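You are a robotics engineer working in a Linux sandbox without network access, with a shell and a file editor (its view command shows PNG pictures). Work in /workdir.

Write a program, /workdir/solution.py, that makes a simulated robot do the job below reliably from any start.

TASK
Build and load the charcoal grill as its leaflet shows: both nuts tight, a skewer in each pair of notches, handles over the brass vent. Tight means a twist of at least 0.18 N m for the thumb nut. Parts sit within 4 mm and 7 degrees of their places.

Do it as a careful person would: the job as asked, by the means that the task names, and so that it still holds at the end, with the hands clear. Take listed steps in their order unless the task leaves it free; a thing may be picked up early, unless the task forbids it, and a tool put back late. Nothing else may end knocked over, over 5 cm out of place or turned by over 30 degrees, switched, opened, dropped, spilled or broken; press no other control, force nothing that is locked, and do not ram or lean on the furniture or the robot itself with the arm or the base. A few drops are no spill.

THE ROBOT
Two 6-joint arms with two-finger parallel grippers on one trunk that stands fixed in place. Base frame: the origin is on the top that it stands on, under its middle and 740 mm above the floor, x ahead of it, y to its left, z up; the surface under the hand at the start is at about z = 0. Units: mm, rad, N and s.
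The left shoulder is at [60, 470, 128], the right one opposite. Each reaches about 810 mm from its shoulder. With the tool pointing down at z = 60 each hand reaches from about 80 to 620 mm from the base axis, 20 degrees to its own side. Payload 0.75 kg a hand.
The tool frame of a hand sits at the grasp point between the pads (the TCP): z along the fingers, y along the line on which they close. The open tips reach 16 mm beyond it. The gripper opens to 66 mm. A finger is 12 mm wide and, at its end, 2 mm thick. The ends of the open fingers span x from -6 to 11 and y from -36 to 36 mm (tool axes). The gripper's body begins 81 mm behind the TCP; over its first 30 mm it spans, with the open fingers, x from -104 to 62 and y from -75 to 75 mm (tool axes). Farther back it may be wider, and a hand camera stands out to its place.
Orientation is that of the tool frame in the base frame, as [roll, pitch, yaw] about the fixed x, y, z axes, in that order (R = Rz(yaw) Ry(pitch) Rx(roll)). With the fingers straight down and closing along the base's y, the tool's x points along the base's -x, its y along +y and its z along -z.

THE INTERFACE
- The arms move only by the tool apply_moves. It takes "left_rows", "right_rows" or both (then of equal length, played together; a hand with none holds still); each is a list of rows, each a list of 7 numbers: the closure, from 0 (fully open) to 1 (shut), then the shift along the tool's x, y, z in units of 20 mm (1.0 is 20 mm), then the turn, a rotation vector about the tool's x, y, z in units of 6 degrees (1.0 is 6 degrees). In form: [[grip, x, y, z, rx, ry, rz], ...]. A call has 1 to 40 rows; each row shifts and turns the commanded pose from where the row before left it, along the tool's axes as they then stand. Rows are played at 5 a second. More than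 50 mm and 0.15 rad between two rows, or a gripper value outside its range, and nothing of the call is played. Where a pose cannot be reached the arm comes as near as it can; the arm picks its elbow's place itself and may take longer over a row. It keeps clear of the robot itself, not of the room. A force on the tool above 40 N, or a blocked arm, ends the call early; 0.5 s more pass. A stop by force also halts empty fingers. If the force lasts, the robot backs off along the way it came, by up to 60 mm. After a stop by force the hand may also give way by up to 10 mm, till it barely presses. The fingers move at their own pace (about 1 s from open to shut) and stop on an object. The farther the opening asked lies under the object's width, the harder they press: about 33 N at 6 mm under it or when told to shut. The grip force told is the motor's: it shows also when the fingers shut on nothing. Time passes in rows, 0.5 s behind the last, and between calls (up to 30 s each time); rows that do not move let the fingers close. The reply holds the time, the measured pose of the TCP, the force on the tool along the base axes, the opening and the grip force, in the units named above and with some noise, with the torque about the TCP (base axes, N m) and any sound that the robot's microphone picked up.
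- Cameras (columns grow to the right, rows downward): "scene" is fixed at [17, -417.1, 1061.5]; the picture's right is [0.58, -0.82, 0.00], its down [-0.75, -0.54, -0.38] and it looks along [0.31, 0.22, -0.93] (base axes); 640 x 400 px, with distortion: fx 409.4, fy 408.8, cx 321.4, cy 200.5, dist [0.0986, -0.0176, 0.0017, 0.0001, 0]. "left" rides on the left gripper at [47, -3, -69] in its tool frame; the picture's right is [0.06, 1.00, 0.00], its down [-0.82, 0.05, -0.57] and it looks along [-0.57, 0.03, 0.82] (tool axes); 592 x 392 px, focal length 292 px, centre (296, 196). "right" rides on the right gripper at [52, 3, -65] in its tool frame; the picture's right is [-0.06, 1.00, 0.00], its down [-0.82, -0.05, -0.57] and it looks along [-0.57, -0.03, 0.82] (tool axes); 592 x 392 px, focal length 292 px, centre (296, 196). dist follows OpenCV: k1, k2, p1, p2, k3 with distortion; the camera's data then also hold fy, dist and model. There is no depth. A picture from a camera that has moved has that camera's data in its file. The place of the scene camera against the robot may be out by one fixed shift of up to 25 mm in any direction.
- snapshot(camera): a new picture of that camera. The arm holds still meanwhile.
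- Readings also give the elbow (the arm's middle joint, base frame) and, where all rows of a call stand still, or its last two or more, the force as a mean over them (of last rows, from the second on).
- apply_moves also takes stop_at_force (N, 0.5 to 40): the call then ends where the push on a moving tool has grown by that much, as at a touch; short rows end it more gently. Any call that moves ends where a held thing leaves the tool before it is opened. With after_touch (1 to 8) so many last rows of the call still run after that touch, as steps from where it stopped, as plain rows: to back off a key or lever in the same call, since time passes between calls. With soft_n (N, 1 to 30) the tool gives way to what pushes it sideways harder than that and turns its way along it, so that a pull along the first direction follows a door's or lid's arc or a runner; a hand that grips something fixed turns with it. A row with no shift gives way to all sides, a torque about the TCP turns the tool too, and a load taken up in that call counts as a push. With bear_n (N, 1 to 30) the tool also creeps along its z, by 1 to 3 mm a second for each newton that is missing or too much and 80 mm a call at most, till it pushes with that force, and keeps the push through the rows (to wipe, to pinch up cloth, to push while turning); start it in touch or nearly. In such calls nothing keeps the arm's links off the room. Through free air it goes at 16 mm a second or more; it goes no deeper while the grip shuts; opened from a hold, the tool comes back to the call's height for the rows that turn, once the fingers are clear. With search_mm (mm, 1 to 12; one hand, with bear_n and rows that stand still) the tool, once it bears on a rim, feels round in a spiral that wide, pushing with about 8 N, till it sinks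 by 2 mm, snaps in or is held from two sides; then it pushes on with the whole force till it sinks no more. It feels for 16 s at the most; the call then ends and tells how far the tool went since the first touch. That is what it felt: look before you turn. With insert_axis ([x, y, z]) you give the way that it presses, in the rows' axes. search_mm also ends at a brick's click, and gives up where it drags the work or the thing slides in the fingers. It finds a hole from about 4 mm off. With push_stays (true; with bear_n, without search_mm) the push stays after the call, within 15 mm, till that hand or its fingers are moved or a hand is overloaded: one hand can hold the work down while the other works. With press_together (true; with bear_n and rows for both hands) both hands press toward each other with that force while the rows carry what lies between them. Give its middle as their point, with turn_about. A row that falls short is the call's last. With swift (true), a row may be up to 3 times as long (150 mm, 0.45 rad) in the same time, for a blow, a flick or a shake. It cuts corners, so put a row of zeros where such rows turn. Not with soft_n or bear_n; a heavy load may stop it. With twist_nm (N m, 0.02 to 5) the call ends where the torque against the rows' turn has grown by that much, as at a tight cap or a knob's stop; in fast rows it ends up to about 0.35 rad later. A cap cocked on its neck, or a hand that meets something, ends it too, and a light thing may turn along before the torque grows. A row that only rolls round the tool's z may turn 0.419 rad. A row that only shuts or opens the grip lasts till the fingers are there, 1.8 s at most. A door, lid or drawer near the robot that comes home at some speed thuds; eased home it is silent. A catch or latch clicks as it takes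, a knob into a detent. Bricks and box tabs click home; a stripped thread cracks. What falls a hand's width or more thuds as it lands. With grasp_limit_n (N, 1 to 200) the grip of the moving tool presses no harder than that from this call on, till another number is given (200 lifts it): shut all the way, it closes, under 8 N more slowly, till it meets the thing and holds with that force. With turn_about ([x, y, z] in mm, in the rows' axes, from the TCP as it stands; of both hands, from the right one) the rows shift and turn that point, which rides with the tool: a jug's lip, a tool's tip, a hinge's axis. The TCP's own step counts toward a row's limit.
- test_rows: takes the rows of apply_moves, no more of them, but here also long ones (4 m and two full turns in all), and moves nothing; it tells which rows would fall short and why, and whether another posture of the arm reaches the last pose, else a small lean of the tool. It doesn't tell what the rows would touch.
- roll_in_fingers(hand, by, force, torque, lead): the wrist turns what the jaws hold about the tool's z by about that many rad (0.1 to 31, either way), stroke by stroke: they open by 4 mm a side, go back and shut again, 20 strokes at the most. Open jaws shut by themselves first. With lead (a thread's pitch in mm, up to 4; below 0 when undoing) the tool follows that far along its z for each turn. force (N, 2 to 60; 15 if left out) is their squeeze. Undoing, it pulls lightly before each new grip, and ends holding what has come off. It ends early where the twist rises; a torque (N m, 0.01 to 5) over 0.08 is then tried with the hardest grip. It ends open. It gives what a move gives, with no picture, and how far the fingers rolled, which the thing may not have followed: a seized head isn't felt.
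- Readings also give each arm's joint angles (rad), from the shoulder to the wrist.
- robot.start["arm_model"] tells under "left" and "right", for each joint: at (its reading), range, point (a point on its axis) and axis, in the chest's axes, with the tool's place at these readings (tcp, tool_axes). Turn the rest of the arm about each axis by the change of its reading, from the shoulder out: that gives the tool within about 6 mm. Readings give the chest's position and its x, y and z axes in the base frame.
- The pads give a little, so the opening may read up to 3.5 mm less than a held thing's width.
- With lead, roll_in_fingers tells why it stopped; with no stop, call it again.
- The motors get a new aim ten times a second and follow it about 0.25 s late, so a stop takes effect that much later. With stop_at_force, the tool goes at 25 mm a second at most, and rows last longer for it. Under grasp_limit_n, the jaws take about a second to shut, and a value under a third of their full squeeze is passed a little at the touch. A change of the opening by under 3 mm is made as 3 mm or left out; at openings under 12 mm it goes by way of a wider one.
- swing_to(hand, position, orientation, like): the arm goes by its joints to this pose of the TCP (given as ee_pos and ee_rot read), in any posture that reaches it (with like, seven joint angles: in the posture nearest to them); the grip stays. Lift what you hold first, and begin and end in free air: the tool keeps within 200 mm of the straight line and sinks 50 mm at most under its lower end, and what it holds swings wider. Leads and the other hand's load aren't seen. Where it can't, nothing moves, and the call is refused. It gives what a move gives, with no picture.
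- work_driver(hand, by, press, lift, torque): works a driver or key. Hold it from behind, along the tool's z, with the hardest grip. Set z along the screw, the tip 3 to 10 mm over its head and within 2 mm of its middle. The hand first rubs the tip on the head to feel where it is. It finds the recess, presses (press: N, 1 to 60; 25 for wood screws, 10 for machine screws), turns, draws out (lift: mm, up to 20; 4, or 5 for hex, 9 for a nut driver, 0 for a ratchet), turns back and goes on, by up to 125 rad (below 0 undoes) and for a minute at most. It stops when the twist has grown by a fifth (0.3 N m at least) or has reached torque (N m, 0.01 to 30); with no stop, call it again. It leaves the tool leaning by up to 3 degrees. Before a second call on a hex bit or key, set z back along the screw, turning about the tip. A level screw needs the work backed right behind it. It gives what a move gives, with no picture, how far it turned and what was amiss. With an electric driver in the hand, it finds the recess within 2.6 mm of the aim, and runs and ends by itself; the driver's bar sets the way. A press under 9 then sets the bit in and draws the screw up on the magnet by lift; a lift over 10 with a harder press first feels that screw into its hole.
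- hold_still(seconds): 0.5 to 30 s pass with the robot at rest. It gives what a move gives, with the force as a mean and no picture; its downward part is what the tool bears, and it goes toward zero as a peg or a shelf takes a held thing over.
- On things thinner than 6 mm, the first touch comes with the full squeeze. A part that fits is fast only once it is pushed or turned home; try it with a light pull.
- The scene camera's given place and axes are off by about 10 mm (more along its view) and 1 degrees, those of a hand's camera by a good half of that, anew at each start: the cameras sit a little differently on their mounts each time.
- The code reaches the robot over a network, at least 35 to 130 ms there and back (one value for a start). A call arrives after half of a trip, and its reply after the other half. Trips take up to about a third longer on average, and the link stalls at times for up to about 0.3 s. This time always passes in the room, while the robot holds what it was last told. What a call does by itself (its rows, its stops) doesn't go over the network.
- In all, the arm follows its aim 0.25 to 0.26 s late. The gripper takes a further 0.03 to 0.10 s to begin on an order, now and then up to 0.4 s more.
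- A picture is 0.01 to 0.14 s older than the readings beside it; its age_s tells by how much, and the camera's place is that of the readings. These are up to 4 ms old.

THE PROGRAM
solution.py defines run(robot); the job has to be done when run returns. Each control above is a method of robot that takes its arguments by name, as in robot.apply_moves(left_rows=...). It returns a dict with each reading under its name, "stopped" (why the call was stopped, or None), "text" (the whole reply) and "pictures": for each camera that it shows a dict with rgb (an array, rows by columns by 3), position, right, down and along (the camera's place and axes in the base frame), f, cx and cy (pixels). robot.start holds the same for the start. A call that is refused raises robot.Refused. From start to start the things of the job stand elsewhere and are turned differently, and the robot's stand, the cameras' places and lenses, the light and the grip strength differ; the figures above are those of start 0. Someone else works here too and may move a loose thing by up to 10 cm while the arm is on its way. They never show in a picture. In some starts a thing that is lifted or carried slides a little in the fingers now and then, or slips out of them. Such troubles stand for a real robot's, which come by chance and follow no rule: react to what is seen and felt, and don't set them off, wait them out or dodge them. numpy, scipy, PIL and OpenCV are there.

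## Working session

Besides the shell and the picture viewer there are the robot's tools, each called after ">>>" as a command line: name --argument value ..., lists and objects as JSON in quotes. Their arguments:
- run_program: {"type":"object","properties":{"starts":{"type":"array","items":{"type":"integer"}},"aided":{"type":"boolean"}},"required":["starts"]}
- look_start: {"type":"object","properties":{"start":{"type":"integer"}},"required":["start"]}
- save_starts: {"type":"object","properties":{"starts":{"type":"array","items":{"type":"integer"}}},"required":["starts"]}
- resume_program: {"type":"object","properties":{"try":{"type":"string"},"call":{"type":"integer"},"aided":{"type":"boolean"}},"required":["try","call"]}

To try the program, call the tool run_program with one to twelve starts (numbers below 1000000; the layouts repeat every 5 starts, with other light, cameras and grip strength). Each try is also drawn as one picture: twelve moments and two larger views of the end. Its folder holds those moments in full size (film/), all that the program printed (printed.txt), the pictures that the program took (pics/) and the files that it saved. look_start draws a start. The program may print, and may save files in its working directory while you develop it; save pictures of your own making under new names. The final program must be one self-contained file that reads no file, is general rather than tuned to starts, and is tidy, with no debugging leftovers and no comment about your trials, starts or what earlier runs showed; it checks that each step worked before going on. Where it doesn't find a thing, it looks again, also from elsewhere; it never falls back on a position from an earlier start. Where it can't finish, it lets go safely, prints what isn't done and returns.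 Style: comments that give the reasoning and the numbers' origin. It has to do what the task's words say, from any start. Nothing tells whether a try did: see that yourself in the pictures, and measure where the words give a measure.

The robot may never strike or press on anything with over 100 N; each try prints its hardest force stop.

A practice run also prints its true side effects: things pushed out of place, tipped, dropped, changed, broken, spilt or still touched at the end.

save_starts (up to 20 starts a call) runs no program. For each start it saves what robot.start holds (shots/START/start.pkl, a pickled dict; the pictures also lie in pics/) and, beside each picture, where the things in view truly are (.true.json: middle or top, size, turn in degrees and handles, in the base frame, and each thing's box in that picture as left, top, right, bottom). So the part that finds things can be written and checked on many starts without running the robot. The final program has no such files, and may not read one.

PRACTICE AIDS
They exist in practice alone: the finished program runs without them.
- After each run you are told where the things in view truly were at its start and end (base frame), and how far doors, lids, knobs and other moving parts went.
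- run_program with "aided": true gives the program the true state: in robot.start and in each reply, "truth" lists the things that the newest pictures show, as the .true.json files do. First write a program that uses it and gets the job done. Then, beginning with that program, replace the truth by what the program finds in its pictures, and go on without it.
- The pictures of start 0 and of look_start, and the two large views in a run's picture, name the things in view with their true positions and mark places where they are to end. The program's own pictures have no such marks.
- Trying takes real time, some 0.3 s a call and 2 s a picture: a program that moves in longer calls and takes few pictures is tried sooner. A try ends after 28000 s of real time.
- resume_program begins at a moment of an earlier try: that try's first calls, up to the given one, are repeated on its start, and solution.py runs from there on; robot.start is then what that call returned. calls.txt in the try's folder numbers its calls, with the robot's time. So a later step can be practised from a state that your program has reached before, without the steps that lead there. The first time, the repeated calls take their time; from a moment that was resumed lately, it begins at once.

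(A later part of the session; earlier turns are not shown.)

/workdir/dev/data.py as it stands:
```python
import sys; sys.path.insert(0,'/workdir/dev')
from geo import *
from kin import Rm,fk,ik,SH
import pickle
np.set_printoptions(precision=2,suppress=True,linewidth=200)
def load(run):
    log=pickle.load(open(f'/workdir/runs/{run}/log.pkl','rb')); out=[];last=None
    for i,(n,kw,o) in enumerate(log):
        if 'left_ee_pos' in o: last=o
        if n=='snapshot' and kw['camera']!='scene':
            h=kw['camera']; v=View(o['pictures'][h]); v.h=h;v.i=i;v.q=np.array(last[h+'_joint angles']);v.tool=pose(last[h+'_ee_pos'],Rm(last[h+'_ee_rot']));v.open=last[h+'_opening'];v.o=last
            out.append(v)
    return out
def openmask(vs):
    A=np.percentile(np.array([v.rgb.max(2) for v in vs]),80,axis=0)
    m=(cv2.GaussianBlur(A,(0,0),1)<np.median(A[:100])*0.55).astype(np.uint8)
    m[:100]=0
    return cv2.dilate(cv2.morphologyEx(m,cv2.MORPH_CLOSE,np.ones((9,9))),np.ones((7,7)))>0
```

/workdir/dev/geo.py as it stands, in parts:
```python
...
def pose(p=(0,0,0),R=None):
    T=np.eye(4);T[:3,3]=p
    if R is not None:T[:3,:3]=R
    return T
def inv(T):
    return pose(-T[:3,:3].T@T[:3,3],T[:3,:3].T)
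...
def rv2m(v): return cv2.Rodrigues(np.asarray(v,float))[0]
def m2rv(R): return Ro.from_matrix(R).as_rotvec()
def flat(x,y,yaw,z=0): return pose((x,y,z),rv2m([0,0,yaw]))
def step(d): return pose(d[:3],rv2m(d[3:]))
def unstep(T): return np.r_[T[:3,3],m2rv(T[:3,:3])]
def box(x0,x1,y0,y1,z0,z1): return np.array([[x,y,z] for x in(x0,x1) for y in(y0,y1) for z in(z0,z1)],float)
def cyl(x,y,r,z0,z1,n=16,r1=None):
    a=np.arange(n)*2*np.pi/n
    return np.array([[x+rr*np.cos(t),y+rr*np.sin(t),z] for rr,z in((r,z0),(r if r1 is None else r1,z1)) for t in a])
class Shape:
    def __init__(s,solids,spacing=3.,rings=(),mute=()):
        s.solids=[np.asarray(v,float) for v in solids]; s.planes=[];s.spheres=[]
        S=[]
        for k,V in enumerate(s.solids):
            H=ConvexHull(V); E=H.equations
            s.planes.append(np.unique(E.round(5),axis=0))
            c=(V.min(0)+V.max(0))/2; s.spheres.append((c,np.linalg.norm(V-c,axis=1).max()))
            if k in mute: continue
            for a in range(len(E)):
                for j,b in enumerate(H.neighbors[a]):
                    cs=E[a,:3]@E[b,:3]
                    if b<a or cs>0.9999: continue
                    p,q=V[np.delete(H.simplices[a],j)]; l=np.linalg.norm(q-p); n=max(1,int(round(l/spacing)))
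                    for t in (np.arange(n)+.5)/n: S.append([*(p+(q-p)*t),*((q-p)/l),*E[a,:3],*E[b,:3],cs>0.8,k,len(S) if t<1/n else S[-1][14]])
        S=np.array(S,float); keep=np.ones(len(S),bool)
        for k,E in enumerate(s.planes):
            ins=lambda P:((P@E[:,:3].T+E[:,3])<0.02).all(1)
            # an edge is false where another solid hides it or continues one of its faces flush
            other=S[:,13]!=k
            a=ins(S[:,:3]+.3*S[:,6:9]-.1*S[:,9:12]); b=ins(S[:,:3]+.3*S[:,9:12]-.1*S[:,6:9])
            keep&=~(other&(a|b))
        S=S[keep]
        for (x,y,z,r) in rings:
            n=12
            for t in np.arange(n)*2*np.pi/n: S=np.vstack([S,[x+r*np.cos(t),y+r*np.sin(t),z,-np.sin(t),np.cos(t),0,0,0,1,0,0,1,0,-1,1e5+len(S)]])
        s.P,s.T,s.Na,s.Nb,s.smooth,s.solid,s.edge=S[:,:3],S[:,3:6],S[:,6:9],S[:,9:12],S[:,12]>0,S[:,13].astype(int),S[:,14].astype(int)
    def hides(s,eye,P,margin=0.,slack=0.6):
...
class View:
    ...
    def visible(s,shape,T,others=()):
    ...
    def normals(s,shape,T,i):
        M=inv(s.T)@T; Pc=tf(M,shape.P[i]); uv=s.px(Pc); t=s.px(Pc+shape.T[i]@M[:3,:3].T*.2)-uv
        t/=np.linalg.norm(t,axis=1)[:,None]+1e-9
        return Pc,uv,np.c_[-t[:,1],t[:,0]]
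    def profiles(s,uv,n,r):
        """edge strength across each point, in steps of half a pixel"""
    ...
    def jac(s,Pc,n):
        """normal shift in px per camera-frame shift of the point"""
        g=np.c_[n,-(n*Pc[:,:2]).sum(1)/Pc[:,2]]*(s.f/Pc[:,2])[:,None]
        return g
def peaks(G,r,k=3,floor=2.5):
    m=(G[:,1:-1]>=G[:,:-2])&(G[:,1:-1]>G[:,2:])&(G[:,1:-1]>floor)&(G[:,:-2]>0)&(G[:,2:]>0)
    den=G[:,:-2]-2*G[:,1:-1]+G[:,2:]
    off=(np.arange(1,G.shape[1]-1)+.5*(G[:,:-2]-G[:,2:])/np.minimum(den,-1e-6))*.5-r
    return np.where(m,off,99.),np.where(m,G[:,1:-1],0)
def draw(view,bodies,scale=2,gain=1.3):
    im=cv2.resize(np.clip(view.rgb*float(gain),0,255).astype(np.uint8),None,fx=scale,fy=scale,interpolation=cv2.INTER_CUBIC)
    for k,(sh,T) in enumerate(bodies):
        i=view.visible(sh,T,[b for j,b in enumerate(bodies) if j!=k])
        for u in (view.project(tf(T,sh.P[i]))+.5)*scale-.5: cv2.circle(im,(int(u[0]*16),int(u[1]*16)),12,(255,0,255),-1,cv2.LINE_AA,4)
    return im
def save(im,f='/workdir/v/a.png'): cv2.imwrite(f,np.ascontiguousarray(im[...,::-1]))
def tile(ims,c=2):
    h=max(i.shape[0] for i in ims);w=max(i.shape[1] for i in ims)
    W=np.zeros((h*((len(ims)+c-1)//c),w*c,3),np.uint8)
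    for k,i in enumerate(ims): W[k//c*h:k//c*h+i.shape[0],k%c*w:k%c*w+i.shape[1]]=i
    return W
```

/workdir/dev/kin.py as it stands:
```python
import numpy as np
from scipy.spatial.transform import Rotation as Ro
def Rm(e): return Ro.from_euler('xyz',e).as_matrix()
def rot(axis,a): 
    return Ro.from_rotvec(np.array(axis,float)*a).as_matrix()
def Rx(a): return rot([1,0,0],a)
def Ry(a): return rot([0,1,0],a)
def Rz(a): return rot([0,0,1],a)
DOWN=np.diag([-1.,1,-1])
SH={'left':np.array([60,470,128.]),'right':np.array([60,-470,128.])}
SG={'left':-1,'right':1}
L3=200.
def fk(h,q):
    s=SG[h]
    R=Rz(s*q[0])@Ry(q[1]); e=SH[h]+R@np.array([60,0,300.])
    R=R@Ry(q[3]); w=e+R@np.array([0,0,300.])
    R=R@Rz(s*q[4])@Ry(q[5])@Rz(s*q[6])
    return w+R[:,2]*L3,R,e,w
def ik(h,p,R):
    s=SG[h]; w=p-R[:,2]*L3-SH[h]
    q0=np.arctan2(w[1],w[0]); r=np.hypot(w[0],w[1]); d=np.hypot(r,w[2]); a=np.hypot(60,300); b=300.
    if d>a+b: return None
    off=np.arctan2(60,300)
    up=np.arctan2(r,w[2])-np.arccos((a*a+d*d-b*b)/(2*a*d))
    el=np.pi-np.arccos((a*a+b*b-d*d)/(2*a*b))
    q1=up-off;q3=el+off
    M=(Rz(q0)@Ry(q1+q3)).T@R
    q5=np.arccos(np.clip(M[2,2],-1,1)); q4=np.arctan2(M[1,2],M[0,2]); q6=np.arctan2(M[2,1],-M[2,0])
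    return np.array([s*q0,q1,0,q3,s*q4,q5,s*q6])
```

View /workdir/v/a.png

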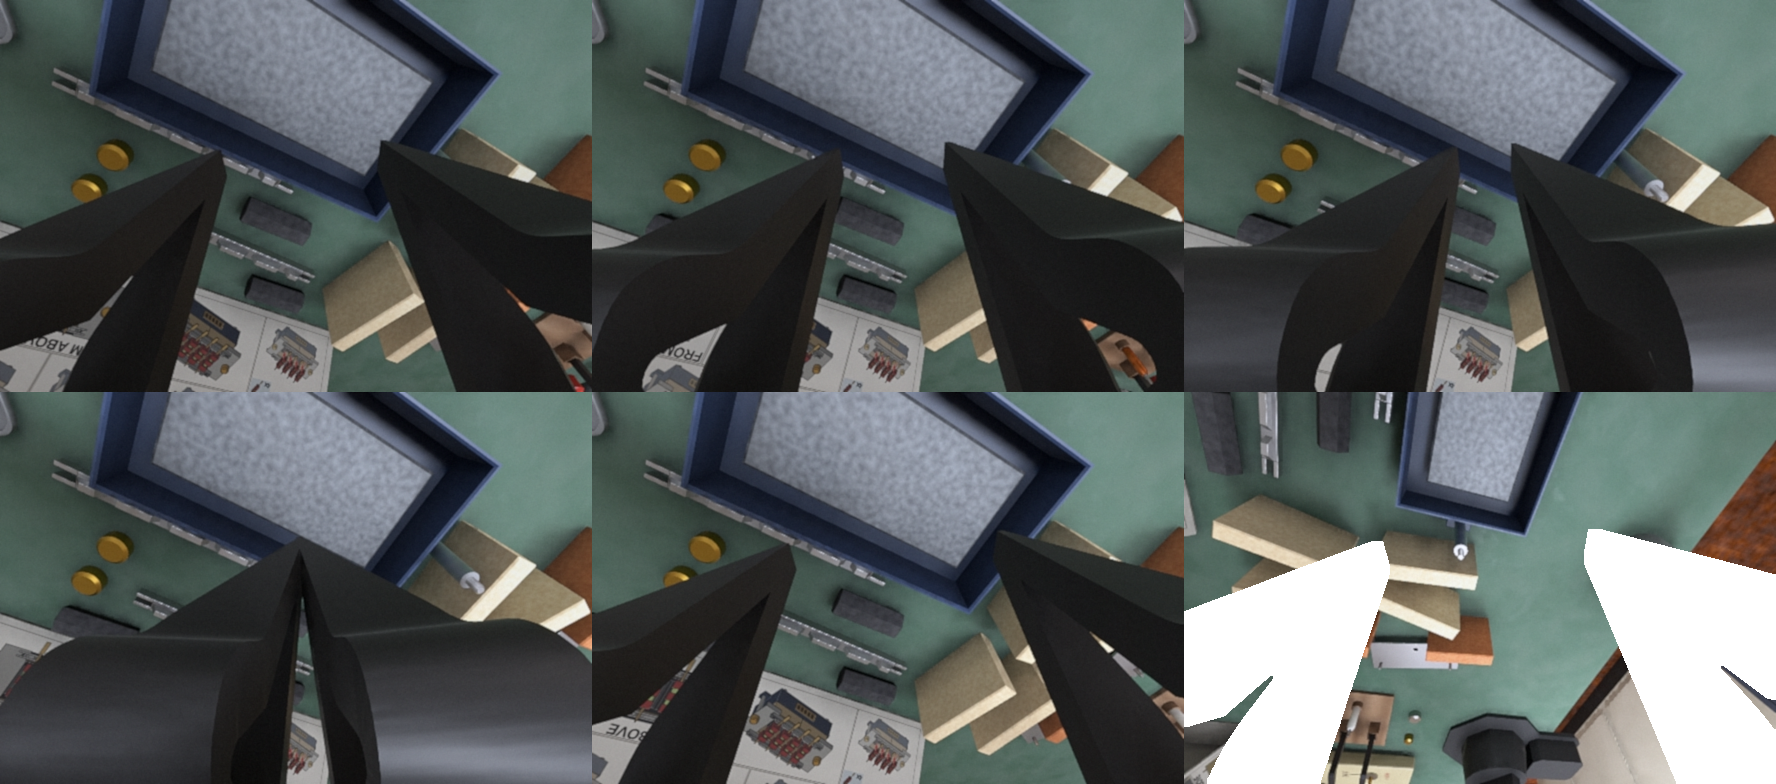

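```bash
cd /workdir && cat > dev/sfm.py <<'E'
from data import *
from scipy.ndimage import maximum_filter1d,gaussian_filter1d
def brick(L,c=1.2):
    return Shape([np.vstack([box(-L/2+c,L/2-c,-9,9,0+c,78-c),box(-L/2,L/2,-9+c,9-c,c,78-c),box(-L/2+c,L/2-c,-9+c,9-c,0,78)])]) if c else Shape([box(-L/2,L/2,-9,9,0,78)])
CP=dict(L=110.,W=65.5,t=3.,H=58.,z0=6.,zf=10.,hl=87.,hw=42.,hz=25.,px=123.,pr=7.,pz=92.,sr=3.,sz=106.,ew=12.,e0=6.,e1=14.)
def case_solids(L,W,t,H,z0,zf,hl,hw,hz,px,pr,pz,sr,sz,ew,e0,e1):
    S=[box(-L,L,-W,W,z0,zf),box(-L,L,-W,-W+t,z0,H),box(-L,L,W-t,W,z0,H),box(-L,-L+t,-W,W,z0,H),box(L-t,L,-W,W,z0,H),box(-hl,hl,-hw,hw,zf,hz)]
    for s in(-1,1): S+=[cyl(s*px,0,pr,e1,pz),cyl(s*px,0,sr,pz,sz),box(s*L,s*136,-ew,ew,e0,e1)]
    return S
def gather(v,bodies,r):
    out=[]
    for k,(sh,T) in enumerate(bodies):
        i=v.visible(sh,T,[b for j,b in enumerate(bodies) if j!=k])
        if not len(i): continue
        Pc,uv,n=v.normals(sh,T,i); G=v.profiles(uv,n,r); g=v.jac(Pc,n)
        out.append((k,i,Pc,g,G,n))
    return out
def localise(v,bodies,coarse=True):
    if coarse:
      for r,st,sg in((34,2.,2.),(8,.7,1.)):
        o=gather(v,bodies,r)
        if not o: return 0
        Pc=np.vstack([a[2] for a in o]);g=np.vstack([a[3] for a in o]);G=np.vstack([a[4] for a in o])
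        S=gaussian_filter1d(maximum_filter1d(np.minimum(G,14)/14,int(sg*3),axis=1),sg*1.5,axis=1)
        J=np.cross(Pc,g)[::2];S=S[::2]
        a=np.arange(-r*.8,r*.8+.1,st)/v.f; b=np.linspace(-1,1,11)*r/400
        D=np.array(np.meshgrid(a,a,b)).reshape(3,-1)
        idx=np.clip((J@D*2+2*r).round().astype(int),0,4*r)
        sc=np.take_along_axis(S,idx,1).sum(0); d=D[:,sc.argmax()]
        v.T=v.T@inv(step(np.r_[0,0,0,d]))
    for r,c in((7,3),(5,1.5),(3,.8),(3,.6)):
        o=gather(v,bodies,r)
        if not o: return 0
        Pc=np.vstack([a[2] for a in o]);g=np.vstack([a[3] for a in o]);G=np.vstack([a[4] for a in o])
        J=np.c_[g,np.cross(Pc,g)];off,st=peaks(G,r);d=np.zeros(6)
        for it in range(6):
            e=off-(J@d)[:,None]; w=np.minimum(st,15)/15/(1+(e/c)**2)**2; j=w.argmax(1);a=np.arange(len(j));w=w[a,j];y=off[a,j]
            H=J.T@(J*w[:,None])+np.diag([.05]*3+[100]*3); d=np.linalg.solve(H,J.T@(w*y))
        v.T=v.T@inv(step(d))
    v.H=H;v.n=len(w);v.sc=(w>.15).mean()
    return v.sc
TR={'case':(248,-140,-90),'b0':(273,31,4),'b1':(275,89,-18),'b2':(412,37,-14),'b3':(407,101,-6),'s0':(211,144,6),'s1':(367,154,-2)}
def world(cp=CP,tr=TR):
    B=[]
    for k,(x,y,a) in tr.items():
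        sh=Shape(case_solids(**cp),4) if k=='case' else brick(106 if k[0]=='b' else 86,0)
        B.append((sh,flat(x,y,np.radians(a))))
    return B
def loadall(run):
    vs=load(run)
    out=[]
    for h in('right','left'):
        R=[v for v in vs if v.h==h][:40];m=openmask(R)
        for v in R: v.mask=m
        out+=R
    return out
if __name__=='__main__':
    vs=loadall('006_start5');B=world()
    for v in vs:
        localise(v,B)
    for v in vs[::4]: print(v.h,v.i,round(v.sc,2),v.n,v.T[:3,3]-v.read[:3,3],np.degrees(m2rv(v.T[:3,:3]@v.read[:3,:3].T)))
    save(tile([draw(v,B,1.6) for v in (vs[0],vs[3],vs[8],vs[45])],2))
E
cd dev && time python3 sfm.py
```

```text
right 3 0.59 903 [ 6.68 -3.71  2.23] [1.1  3.58 3.1 ]
right 11 0.54 953 [ 3.33 -7.53 -2.86] [2.51 3.03 2.34]
right 19 0.49 1258 [-0.65 -6.44 -1.53] [2.07 3.26 1.49]
right 27 0.58 770 [ 3.86 -3.28 -3.38] [2.76 2.77 2.03]
right 35 0.44 605 [-2.12 -2.21 -1.17] [2.04 2.09 2.11]
right 43 0.45 658 [ 7.61 -2.73  6.21] [1.88 6.38 2.57]
right 51 0.69 1093 [ 0.44 -6.    1.1 ] [1.9  2.55 2.63]
right 59 0.46 704 [12.39 -2.86  0.79] [0.47 7.4  2.2 ]
right 67 0.6 1398 [ 5.46 -3.2  -1.72] [3.01 2.39 2.96]
right 75 0.64 1220 [ 4.09 -5.92 -3.41] [2.94 2.88 2.56]
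left 162 0.76 1067 [-2.23 -4.52  4.89] [-2.19 -0.69  1.72]
left 170 0.63 1477 [-7.83  1.09  5.91] [-2.68  0.36  1.16]
left 178 0.69 1245 [-3.94 -0.25  4.8 ] [-2.64 -0.33  1.71]
left 186 0.77 820 [-5.56 -0.57  5.58] [-2.23 -0.55  1.8 ]
left 194 0.75 1011 [-1.21 -4.7   5.38] [-2.12 -0.74  1.64]
left 202 0.85 453 [-4.35  1.73  4.96] [-2.13 -0.76  1.53]
left 210 0.57 962 [-4.6  -3.64  2.57] [-2.57 -0.89  1.62]
left 218 0.76 1219 [-3.25 -0.96  6.76] [-2.06  0.13  1.45]
left 226 0.72 1383 [-1.65 -6.98  6.55] [-2.4 -0.5  1.7]
left 234 0.72 1430 [-3.11 -9.    5.13] [-2.55 -0.42  1.54]
real	0m12.909s
user	0m21.310s
sys	0m0.880s
```

View /workdir/v/a.png

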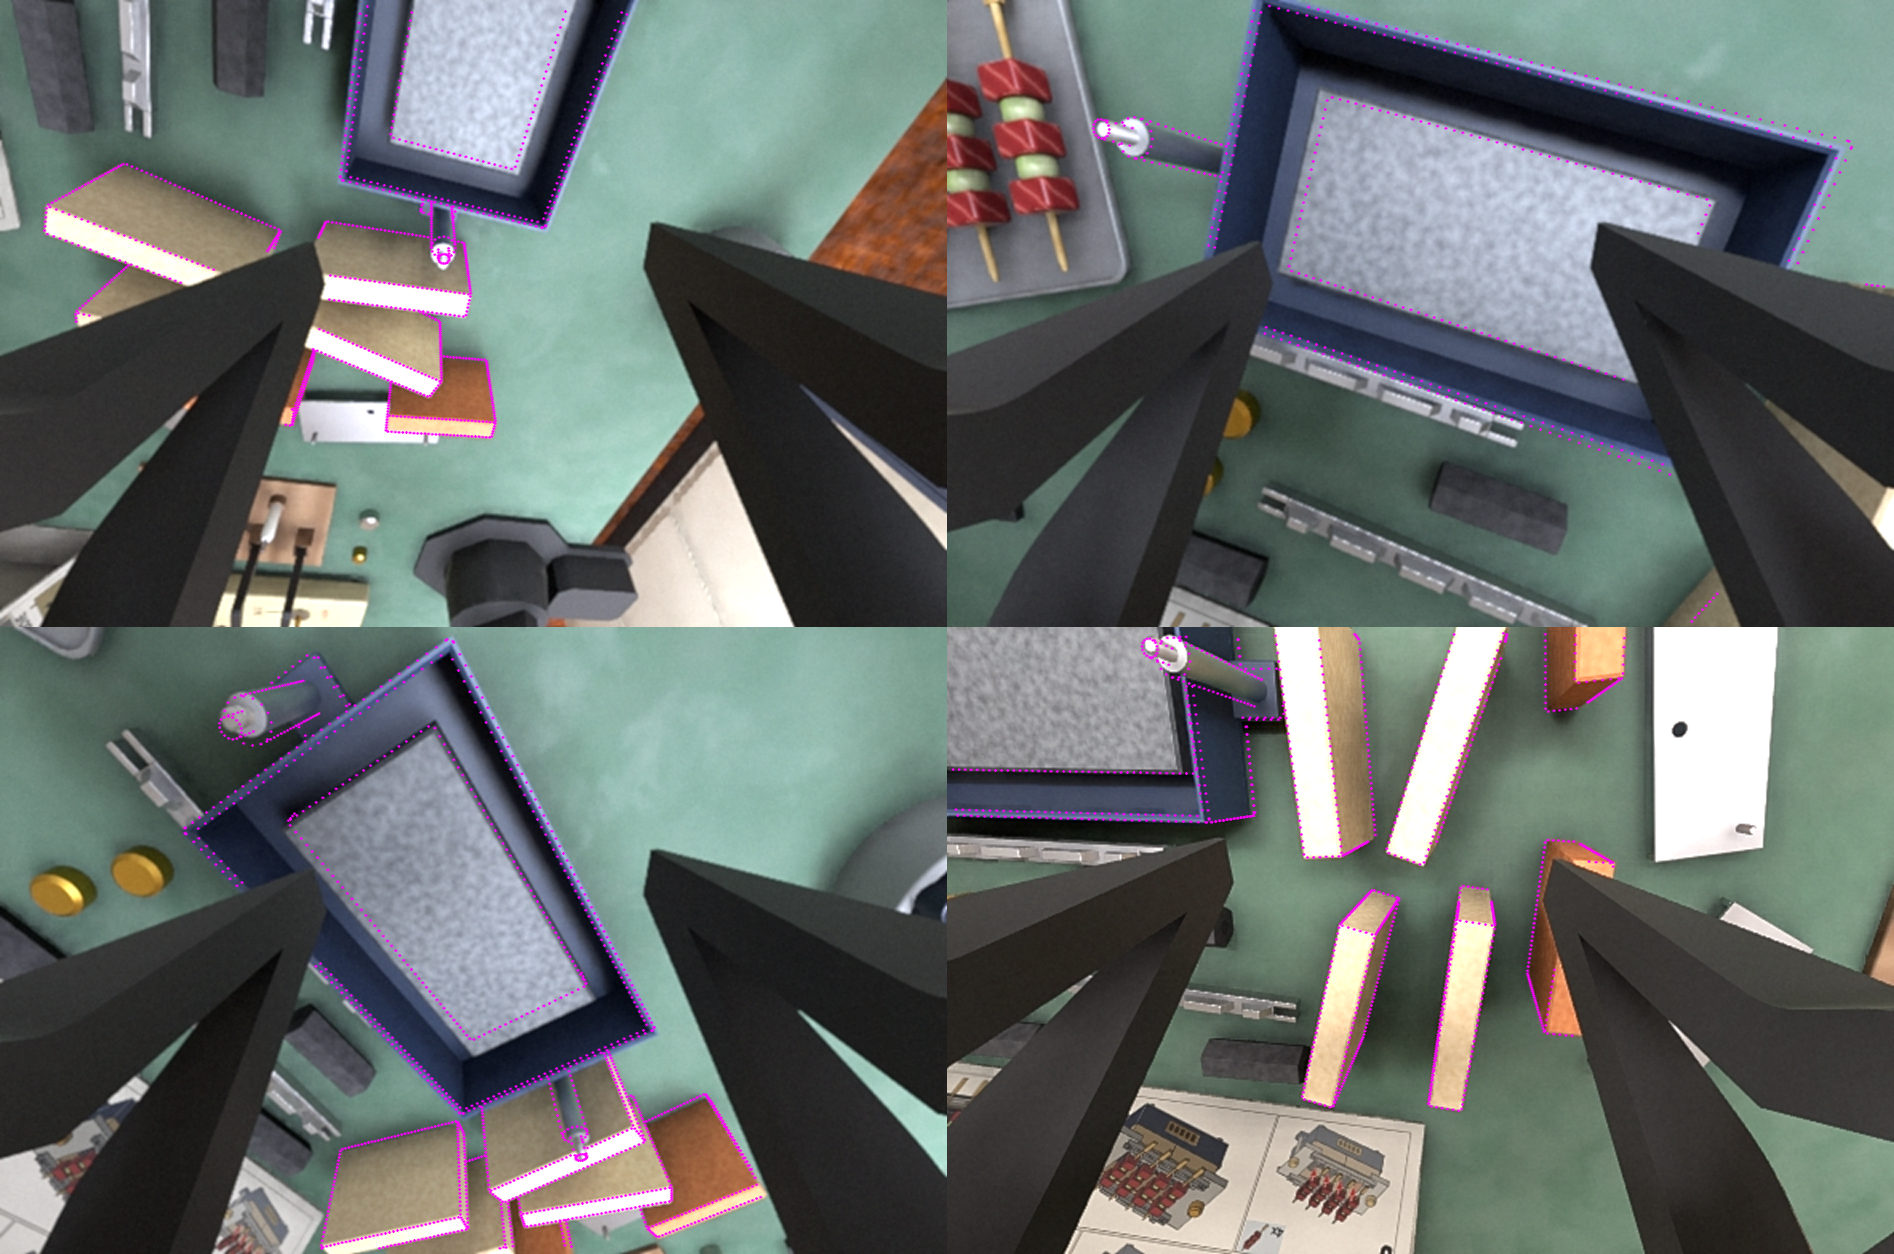

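```bash
cd /workdir/dev && python3 - <<'E'
s=open('geo.py').read()
s=s.replace("p,q=V[np.delete(H.simplices[a],j)];","ia,ib=np.delete(H.simplices[a],j);p,q=V[ia],V[ib];")
s=s.replace("len(S) if t<1/n else S[-1][14]])","len(S) if t<1/n else S[-1][14],o0+ia,o0+ib,t])")
s=s.replace("            if k in mute: continue\n","            if k in mute: continue\n            o0=sum(len(x) for x in s.solids[:k])\n")
s=s.replace("1e5+len(S)]])","1e5+len(S),0,0,0]])")
s=s.replace("        s.P,s.T,s.Na","        s.ab=S[:,15:17].astype(int);s.t=S[:,17:18]\n        s.P,s.T,s.Na")
open('geo.py','w').write(s)
E
cat > ba.py <<'E'
from sfm import *
class Par:
    def __init__(s,fn,par,free,spacing=3.,mute=()):
        s.fn,s.par,s.free,s.spacing,s.mute=fn,dict(par),list(free),spacing,mute; s.build()
    def build(s):
        s.shape=sh=Shape(s.fn(**s.par),s.spacing,mute=s.mute); V=np.vstack(s.fn(**s.par)); s.dP=[]
        for k in s.free:
            d=(np.vstack(s.fn(**{**s.par,k:s.par[k]+.01}))-V)/.01
            s.dP.append(d[sh.ab[:,0]]*(1-sh.t)+d[sh.ab[:,1]]*sh.t)
        s.dP=np.array(s.dP).reshape(len(s.free),len(sh.P),3)
def bundle(vs,items,sched,camfree=True,verbose=True,camprior=None):
    """items: [Par, T, prior weights(6), T0]"""
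    pars=list({id(i[0]):i[0] for i in items}.values()); po={};n=6*len(items)
    for p in pars: po[id(p)]=n;n+=len(p.free)
    for r,c in sched:
        B=[(i[0].shape,i[1]) for i in items]; data=[]
        for v in vs:
            o=gather(v,B,r)
            if not o: data.append(None);continue
            Jc=[];Js=[];Gs=[]
            for k,i,Pc,g,G,nn in o:
                p,T=items[k][:2]; gb=g@(inv(v.T)@T)[:3,:3]; J=np.zeros((len(i),n))
                J[:,6*k:6*k+6]=np.c_[gb,np.cross(p.shape.P[i],gb)]
                if p.free: J[:,po[id(p)]:po[id(p)]+len(p.free)]=(p.dP[:,i]*gb).sum(2).T
                Js.append(J);Jc.append(np.c_[g,np.cross(Pc,g)]);Gs.append(G)
            data.append([np.vstack(Jc),np.vstack(Js),*peaks(np.vstack(Gs),r),np.zeros(6)])
        ds=np.zeros(n)
        for it in range(5):
            H=np.eye(n)*2.;b=np.zeros(n);keep=[];tot=[]
            for k,i in enumerate(items):
                W=np.array(i[2],float);H[6*k:6*k+6,6*k:6*k+6]+=np.diag(W);b[6*k:6*k+6]+=W*unstep(inv(i[1])@i[3])
            for v,d in zip(vs,data):
                if d is None: keep.append(None);continue
                Jc,Js,off,st,dc=d
                e=off-(Jc@dc+Js@ds)[:,None]; w=np.minimum(st,15)/15/(1+(e/c)**2)**2; j=w.argmax(1);a=np.arange(len(j));w=w[a,j];y=off[a,j];tot.append(w.mean())
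                A=Jc.T@(Jc*w[:,None])+np.diag([.05]*3+[100]*3)*(1 if camfree else 1e9);C=Jc.T@(Js*w[:,None]);bc=Jc.T@(w*y);Ai=np.linalg.inv(A)
                H+=Js.T@(Js*w[:,None])-C.T@Ai@C;b+=Js.T@(w*y)-C.T@Ai@bc;keep.append((Ai,C,bc));v.H=A;v.sc=(w>.15).mean();v.n=len(w)
            ds=np.linalg.solve(H,b)
            for d,k in zip(data,keep):
                if d is not None: d[4]=k[0]@(k[2]-k[1]@ds)
        for v,d in zip(vs,data):
            if d is not None: v.T=v.T@inv(step(d[4]))
        for k,i in enumerate(items): i[1]=i[1]@step(ds[6*k:6*k+6])
        for p in pars:
            for j,k in enumerate(p.free): p.par[k]+=ds[po[id(p)]+j]
            if p.free:p.build()
        if verbose: print(r,c,round(np.mean(tot),3))
    sd=np.sqrt(np.diag(np.linalg.inv(H)))
    for p in pars:
        if p.free: print({k:(round(float(p.par[k]),2),round(float(sd[po[id(p)]+j]),2)) for j,k in enumerate(p.free)})
def yaw(T): return np.degrees(np.arctan2(T[1,0],T[0,0]))
if __name__=='__main__':
    runs=['006_start5','006_start10','006_start15']
    vs=sum([loadall(r) for r in runs],[])
    CP.update(L=109,H=60,hl=87.5,hw=43,hz=24)
    B=world()
    for v in vs: localise(v,B)
    case=Par(case_solids,CP,[k for k in CP if k not in('zf',)],4)
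    bf=lambda l,w,h:[box(-l,l,-w,w,0,h)]
    lb=Par(bf,dict(l=53,w=9,h=78),[],4);sb=Par(bf,dict(l=43,w=9,h=78),[],4)
    items=[[case if k=='case' else lb if k[0]=='b' else sb,T,[3e2,3e2,1e7,1e10,1e10,1e6],T.copy()] for k,(s,T) in zip(TR,B)]
    bundle(vs,items,[(7,3),(5,2),(4,1.5)])
    B=[(i[0].shape,i[1]) for i in items]
    for v in vs: v.T=v.read.copy();localise(v,B)
    bundle(vs,items,[(4,1.5),(3,1),(3,.7),(3,.6)])
    for i in items: print(i[1][:3,3],yaw(i[1]))
    pickle.dump(dict(T=[v.T for v in vs],H=[v.H for v in vs],sc=[v.sc for v in vs],cp=case.par,bodies=[i[1] for i in items]),open('ba1.pkl','wb'))
    B=[(i[0].shape,i[1]) for i in items]
    save(tile([draw(v,B,1.6) for v in (vs[3],vs[8],vs[14],vs[29])],2))
E
export OMP_NUM_THREADS=1 OPENBLAS_NUM_THREADS=1; time python3 ba.py
```

```text
7 3 0.746
5 2 0.698
4 1.5 0.686
{'L': (109.84, 0.02), 'W': (65.13, 0.01), 't': (1.95, 0.01), 'H': (60.45, 0.03), 'z0': (13.39, 0.71), 'hl': (87.64, 0.02), 'hw': (42.0, 0.01), 'hz': (39.79, 0.04), 'px': (125.2, 0.03), 'pr': (6.06, 0.01), 'pz': (95.35, 0.04), 'sr': (2.16, 0.02), 'sz': (107.97, 0.04), 'ew': (13.61, 0.04), 'e0': (11.4, 0.25), 'e1': (20.55, 0.12)}
4 1.5 0.691
3 1 0.617
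3 0.7 0.551
3 0.6 0.524
{'L': (110.0, 0.03), 'W': (65.27, 0.02), 't': (2.3, 0.01), 'H': (60.92, 0.03), 'z0': (13.39, 0.71), 'hl': (86.33, 0.03), 'hw': (41.48, 0.01), 'hz': (41.5, 0.04), 'px': (125.03, 0.03), 'pr': (6.11, 0.01), 'pz': (95.38, 0.05), 'sr': (2.1, 0.02), 'sz': (107.97, 0.05), 'ew': (13.63, 0.04), 'e0': (11.41, 0.27), 'e1': (20.84, 0.14)}
[ 247.88 -140.14    0.  ] -89.94832865064727
[273.41  30.94   0.  ] 3.8695851227920186
[275.27  89.09   0.  ] -17.863251763550206
[411.9   37.08   0.  ] -14.131662872312909
[406.72 100.8   -0.  ] -5.7415125980712345
[210.96 144.04  -0.  ] 5.858584022045637
[366.85 154.18  -0.  ] -2.2101119548920263
real	1m20.103s
user	1m15.521s
sys	0m2.642s
```

View /workdir/v/a.png

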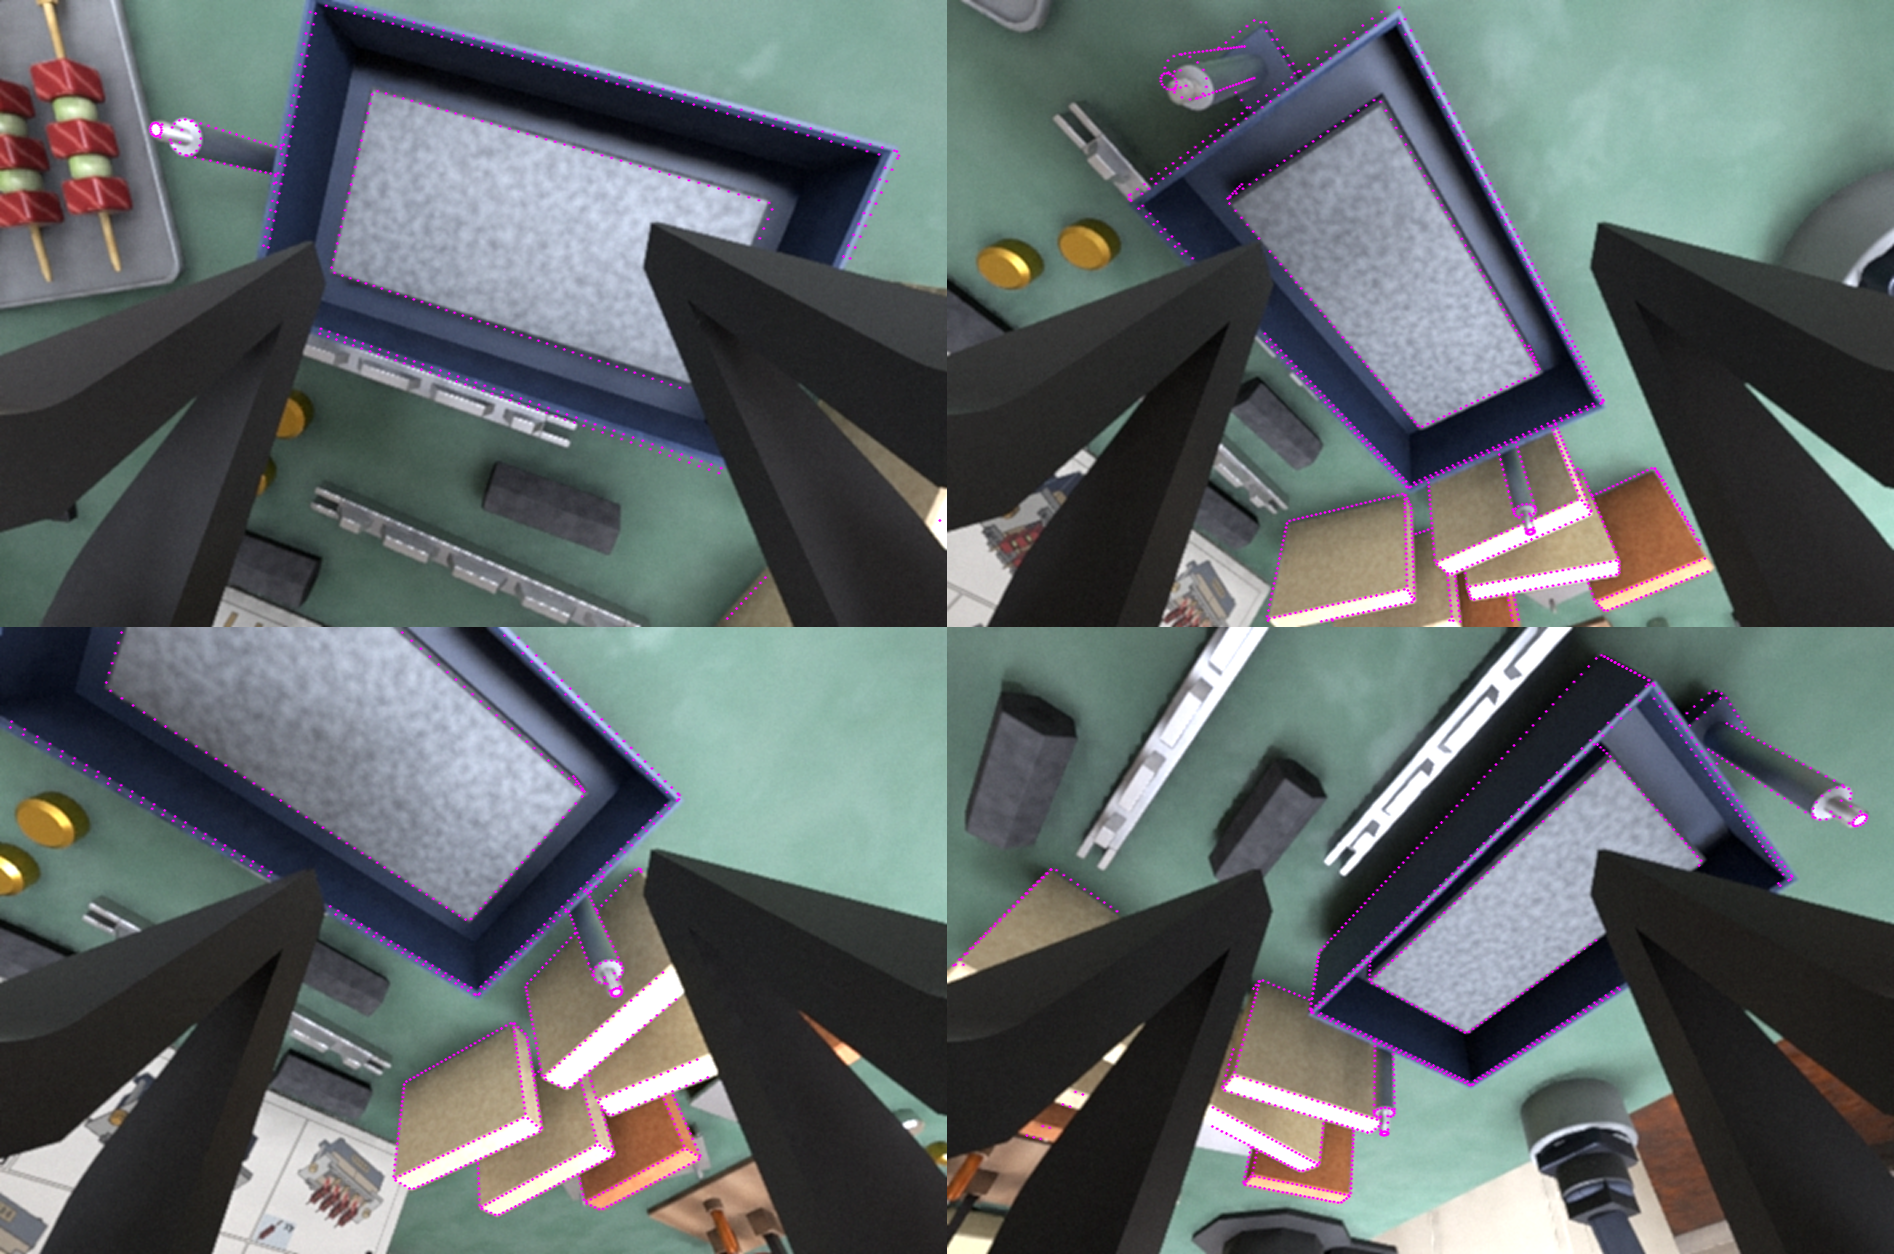

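```bash
cd /workdir/dev && cat > armfit.py <<'E'
from ba import *
from kin import *
from scipy.optimize import least_squares
J6=[0,1,3,4,5,6]
def FK(h,q):
    p,R,_,_=fk(h,q);return pose(p,R)
def grav(h,q):
    p,R,e,w=fk(h,q); s=SG[h]
    Rw=Rz(s*q[0]);ay=Rw[:,1];Rf=Rw@Ry(q[1]+q[3]);a4=Rf[:,2]*s;a5=(Rf@Rz(s*q[4]))[:,1];a6=R[:,2]*s
    ms=[(SH[h]+(e-SH[h])*.68,.79,1),(e+(w-e)*.4,.33,2),(e+(w-e)*.8,.41,3),(w+R[:,2]*45,.12,4),(w+R[:,2]*90-R[:,0]*20,.62,5)]
    out=np.zeros(6)
    for j,(a,o) in enumerate([(np.array([0,0,1.]),SH[h]),(ay,SH[h]),(ay,e),(a4,e),(a5,w),(a6,w)]):
        out[j]=sum(np.cross(c-o,[0,0,-9.81*m])@a for c,m,l in ms if l>=j)/1000
    return out
def prep(vs):
    for v in vs:
        v.qq=ik(v.h,v.tool[:3,3],v.tool[:3,:3]); v.g=grav(v.h,v.qq); v.X=inv(v.tool)@v.read
        h,p,R=v.o['cmd'];v.e=(v.qq-ik(h,p,R))[J6]
    for h in('left','right'):
        X=np.mean([unstep(v.X) for v in vs if v.h==h],0)
        for v in vs:
            if v.h==h:v.Xm=step(X)
def model(x,v,kind):
    k=0;q=v.qq.copy();T=None
    def take(n):
        nonlocal k;k+=n;return x[k-n:k]
    if 'q' in kind:q[J6]+=take(6)*.01
    if 'g' in kind:q[J6[1:]]+=take(5)*v.g[1:]*.01
    if 'b' in kind:q[J6]+=take(6)*np.tanh(v.g/.02)*.01
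    if 'e' in kind:q[J6]+=take(6)*v.e
    if 'k' in kind:q[J6]+=take(6)*q[J6]*.01
    if 'h' in kind:q[J6]+=(take(6)*np.sin(q[J6])+take(6)*np.cos(q[J6]))*.01
    T=FK(v.h,q)
    if 'r' in kind:T[:3,:3]=rv2m(take(3)*.01)@T[:3,:3];T[:3,3]+=take(3)
    if 'B' in kind:T=pose(SH[v.h])@step(take(6)*[1,1,1,.01,.01,.01])@pose(-SH[v.h])@T
    return T@v.Xm@step(take(6)*[1,1,1,.01,.01,.01]),k
def fit(vs,kind):
    n=model(np.zeros(99),vs[0],kind)[1]
    Ls=[np.linalg.cholesky(np.linalg.inv(np.linalg.inv(v.H)*9+np.diag([.2**2]*3+[.001**2]*3))).T for v in vs]
    def res(x,raw=False):
        E=[unstep(inv(model(x,v,kind)[0])@v.T) for v in vs]
        if raw: return np.array(E)
        E=[L@e for L,e in zip(Ls,E)]
        return np.r_[np.concatenate([e*np.sqrt(np.log1p(e@e/25)*25/(e@e)) for e in E]),x*.1]
    r=least_squares(res,np.zeros(n),max_nfev=25)
    return r.x,res(r.x,True),r.cost
if __name__=='__main__':
    runs=['006_start5','006_start10','006_start15']
    D=pickle.load(open(sys.argv[1],'rb'));k=0
    for r in runs:
        vs=loadall(r);prep(vs)
        for v in vs: v.T,v.H,v.sc=D['T'][k],D['H'][k],D['sc'][k];k+=1
        for h in('right','left'):
            V=[v for v in vs if v.h==h and v.sc>.6]
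            for kind in sys.argv[2:]:
                x,E,c=fit(V,kind);m=np.median(np.abs(E),0)
                print(r,h,len(V),kind,round(c),m[:3],np.degrees(m[3:]),x)
E
time python3 armfit.py ba1.pkl r q qB qg
```

```text
006_start5 right 34 r 596 [1.48 1.62 0.93] [0.24 0.45 0.34] [ 3.52  5.61 -5.62 -3.1  -3.17  9.45 -6.42 -5.01  6.48 -0.18  5.25 -8.17]
006_start5 right 34 q 102 [0.89 0.65 0.72] [0.11 0.16 0.09] [-2.56 -0.48 -0.21  6.38  1.65 -3.74 -2.45 -2.4  -0.01 -0.25  0.99 -2.49]
006_start5 right 34 qB 67 [1.1  0.39 0.65] [0.1  0.18 0.08] [-1.03 -0.34 -0.81  6.42  1.66 -3.47  0.83 -2.9   0.49 -0.12  0.35 -1.03 -2.29 -2.23  0.6  -0.13  0.92 -2.3 ]
006_start5 right 34 qg 89 [1.09 0.64 0.61] [0.1  0.16 0.09] [-2.57 -0.82  2.36  6.42  1.56 -3.71  0.05 -0.69  0.67  0.38 -3.59 -2.35 -2.27 -0.08 -0.28  0.98 -2.52]
006_start5 left 40 r 574 [0.95 1.01 0.6 ] [0.32 0.18 0.2 ] [-4.73 -0.55 -0.45 -6.22 -7.8  -5.04  4.54  7.33 -8.78 -0.42  2.11 -2.51]
006_start5 left 40 q 394 [1.53 0.75 0.73] [0.12 0.23 0.18] [ 1.   -0.83  0.55  2.25 -3.24  0.65  5.    2.25 -3.84 -0.95  1.76 -2.55]
006_start5 left 40 qB 22 [0.28 0.32 0.22] [0.07 0.05 0.04] [ -0.15  -0.47  -1.59   1.71  -3.16   0.1  -10.15   1.91  -0.01   0.47   1.04   0.15   4.77   2.65  -1.91  -0.51   1.64  -1.82]
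006_start5 left 40 qg 272 [1.06 0.81 0.5 ] [0.14 0.13 0.12] [ 0.92 -2.46  7.03  2.25 -3.28  0.81  0.17 -1.72  2.37  1.12 -0.24  4.27  2.11 -1.65 -0.72  1.78 -2.29]
006_start10 right 24 r 265 [1.07 1.49 1.09] [0.32 0.31 0.23] [  2.62   6.4   -6.68  -2.04  -2.39  12.16  -4.22  -1.78  22.2   -0.58   7.22 -10.16]
006_start10 right 24 q 59 [1.   1.16 0.64] [0.19 0.17 0.13] [-2.62 -0.71  0.13  6.44  1.47 -4.21 -1.43  2.66 14.69 -0.77  2.46 -2.59]
006_start10 right 24 qB 45 [0.67 1.04 0.61] [0.19 0.15 0.1 ] [-0.96  0.11 -0.11  6.35  1.12 -3.86  1.65 -2.93  2.95  0.41  0.15 -0.96 -1.26  2.19 15.89 -0.67  2.33 -2.35]
006_start10 right 24 qg 55 [0.93 1.23 0.71] [0.19 0.17 0.14] [-2.59 -0.93  1.42  6.41  1.22 -4.2   0.04 -0.29 -0.5  -0.89  0.52 -1.42  3.13 13.82 -0.68  2.46 -2.58]
006_start10 left 40 r 650 [0.63 1.15 0.56] [0.21 0.23 0.19] [-4.7  -0.64 -1.17 -5.8  -7.79 -3.06 -3.94  7.73 -3.68 -0.3   2.92 -2.83]
006_start10 left 40 q 328 [0.65 1.06 0.77] [0.17 0.14 0.09] [ 1.14 -1.57  1.13  1.97 -3.59  2.64 -2.76  3.19  1.12 -0.61  1.07 -0.84]
006_start10 left 40 qB 29 [0.33 0.39 0.15] [0.1  0.06 0.05] [ -0.13  -0.78  -1.52   1.71  -3.23   1.91 -10.     2.04   0.54   0.74   1.21   0.14  -2.59   4.04   1.7   -0.47   0.93  -0.14]
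006_start10 left 40 qg 245 [0.58 0.83 0.55] [0.23 0.11 0.09] [ 1.05 -2.87  6.51  2.01 -3.66  2.71  0.15 -1.42  2.11  0.3  -1.88 -3.2   3.11  2.23 -0.6   1.11 -0.63]
006_start15 right 38 r 624 [1.44 0.87 0.98] [0.34 0.42 0.26] [ 3.3   5.93 -7.02 -2.71 -2.34  5.45 -3.32 -0.67  6.68  0.25  6.2  -9.97]
006_start15 right 38 q 136 [0.83 0.72 0.68] [0.11 0.14 0.1 ] [-2.65 -0.53 -0.26  6.41  1.7  -3.4   0.41 -0.57  4.31  0.15  1.61 -3.26]
006_start15 right 38 qB 97 [0.71 0.58 0.81] [0.11 0.15 0.06] [-1.06 -0.33 -0.71  6.39  1.65 -3.13  0.97 -2.71  0.45  0.11  0.41 -1.05  0.49 -0.39  4.93  0.29  1.51 -3.03]
006_start15 right 38 qg 127 [0.81 0.61 0.65] [0.1  0.15 0.09] [-2.69 -0.71  1.98  6.48  1.74 -3.43  0.02 -0.64  0.62  0.43  0.49  0.38 -0.55  4.69  0.18  1.6  -3.28]
006_start15 left 40 r 605 [0.91 0.83 0.85] [0.22 0.33 0.18] [-4.82 -0.5   0.56 -6.21 -6.73 -0.77 -3.08  4.21 -2.63  0.81  2.15 -2.42]
006_start15 left 40 q 405 [1.55 1.04 0.54] [0.15 0.26 0.14] [ 0.88 -1.3   0.87  2.2  -3.22  3.03 -2.44  1.04 -0.18  0.44  1.27 -1.36]
006_start15 left 40 qB 27 [0.41 0.37 0.22] [0.06 0.07 0.04] [ -0.11  -0.39  -1.66   1.68  -3.16   2.33 -10.08   2.29  -0.18   0.37   0.97   0.11  -1.77   1.98   0.28   0.6    1.05  -1.06]
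006_start15 left 40 qg 290 [0.95 0.94 0.58] [0.15 0.15 0.12] [ 0.9  -3.57  1.42  2.09 -2.89  3.11  0.25 -0.17  4.1   1.27  0.68 -2.68 -0.01  3.03  0.34  1.2  -1.34]
real	0m27.498s
user	0m26.405s
sys	0m0.615s
```

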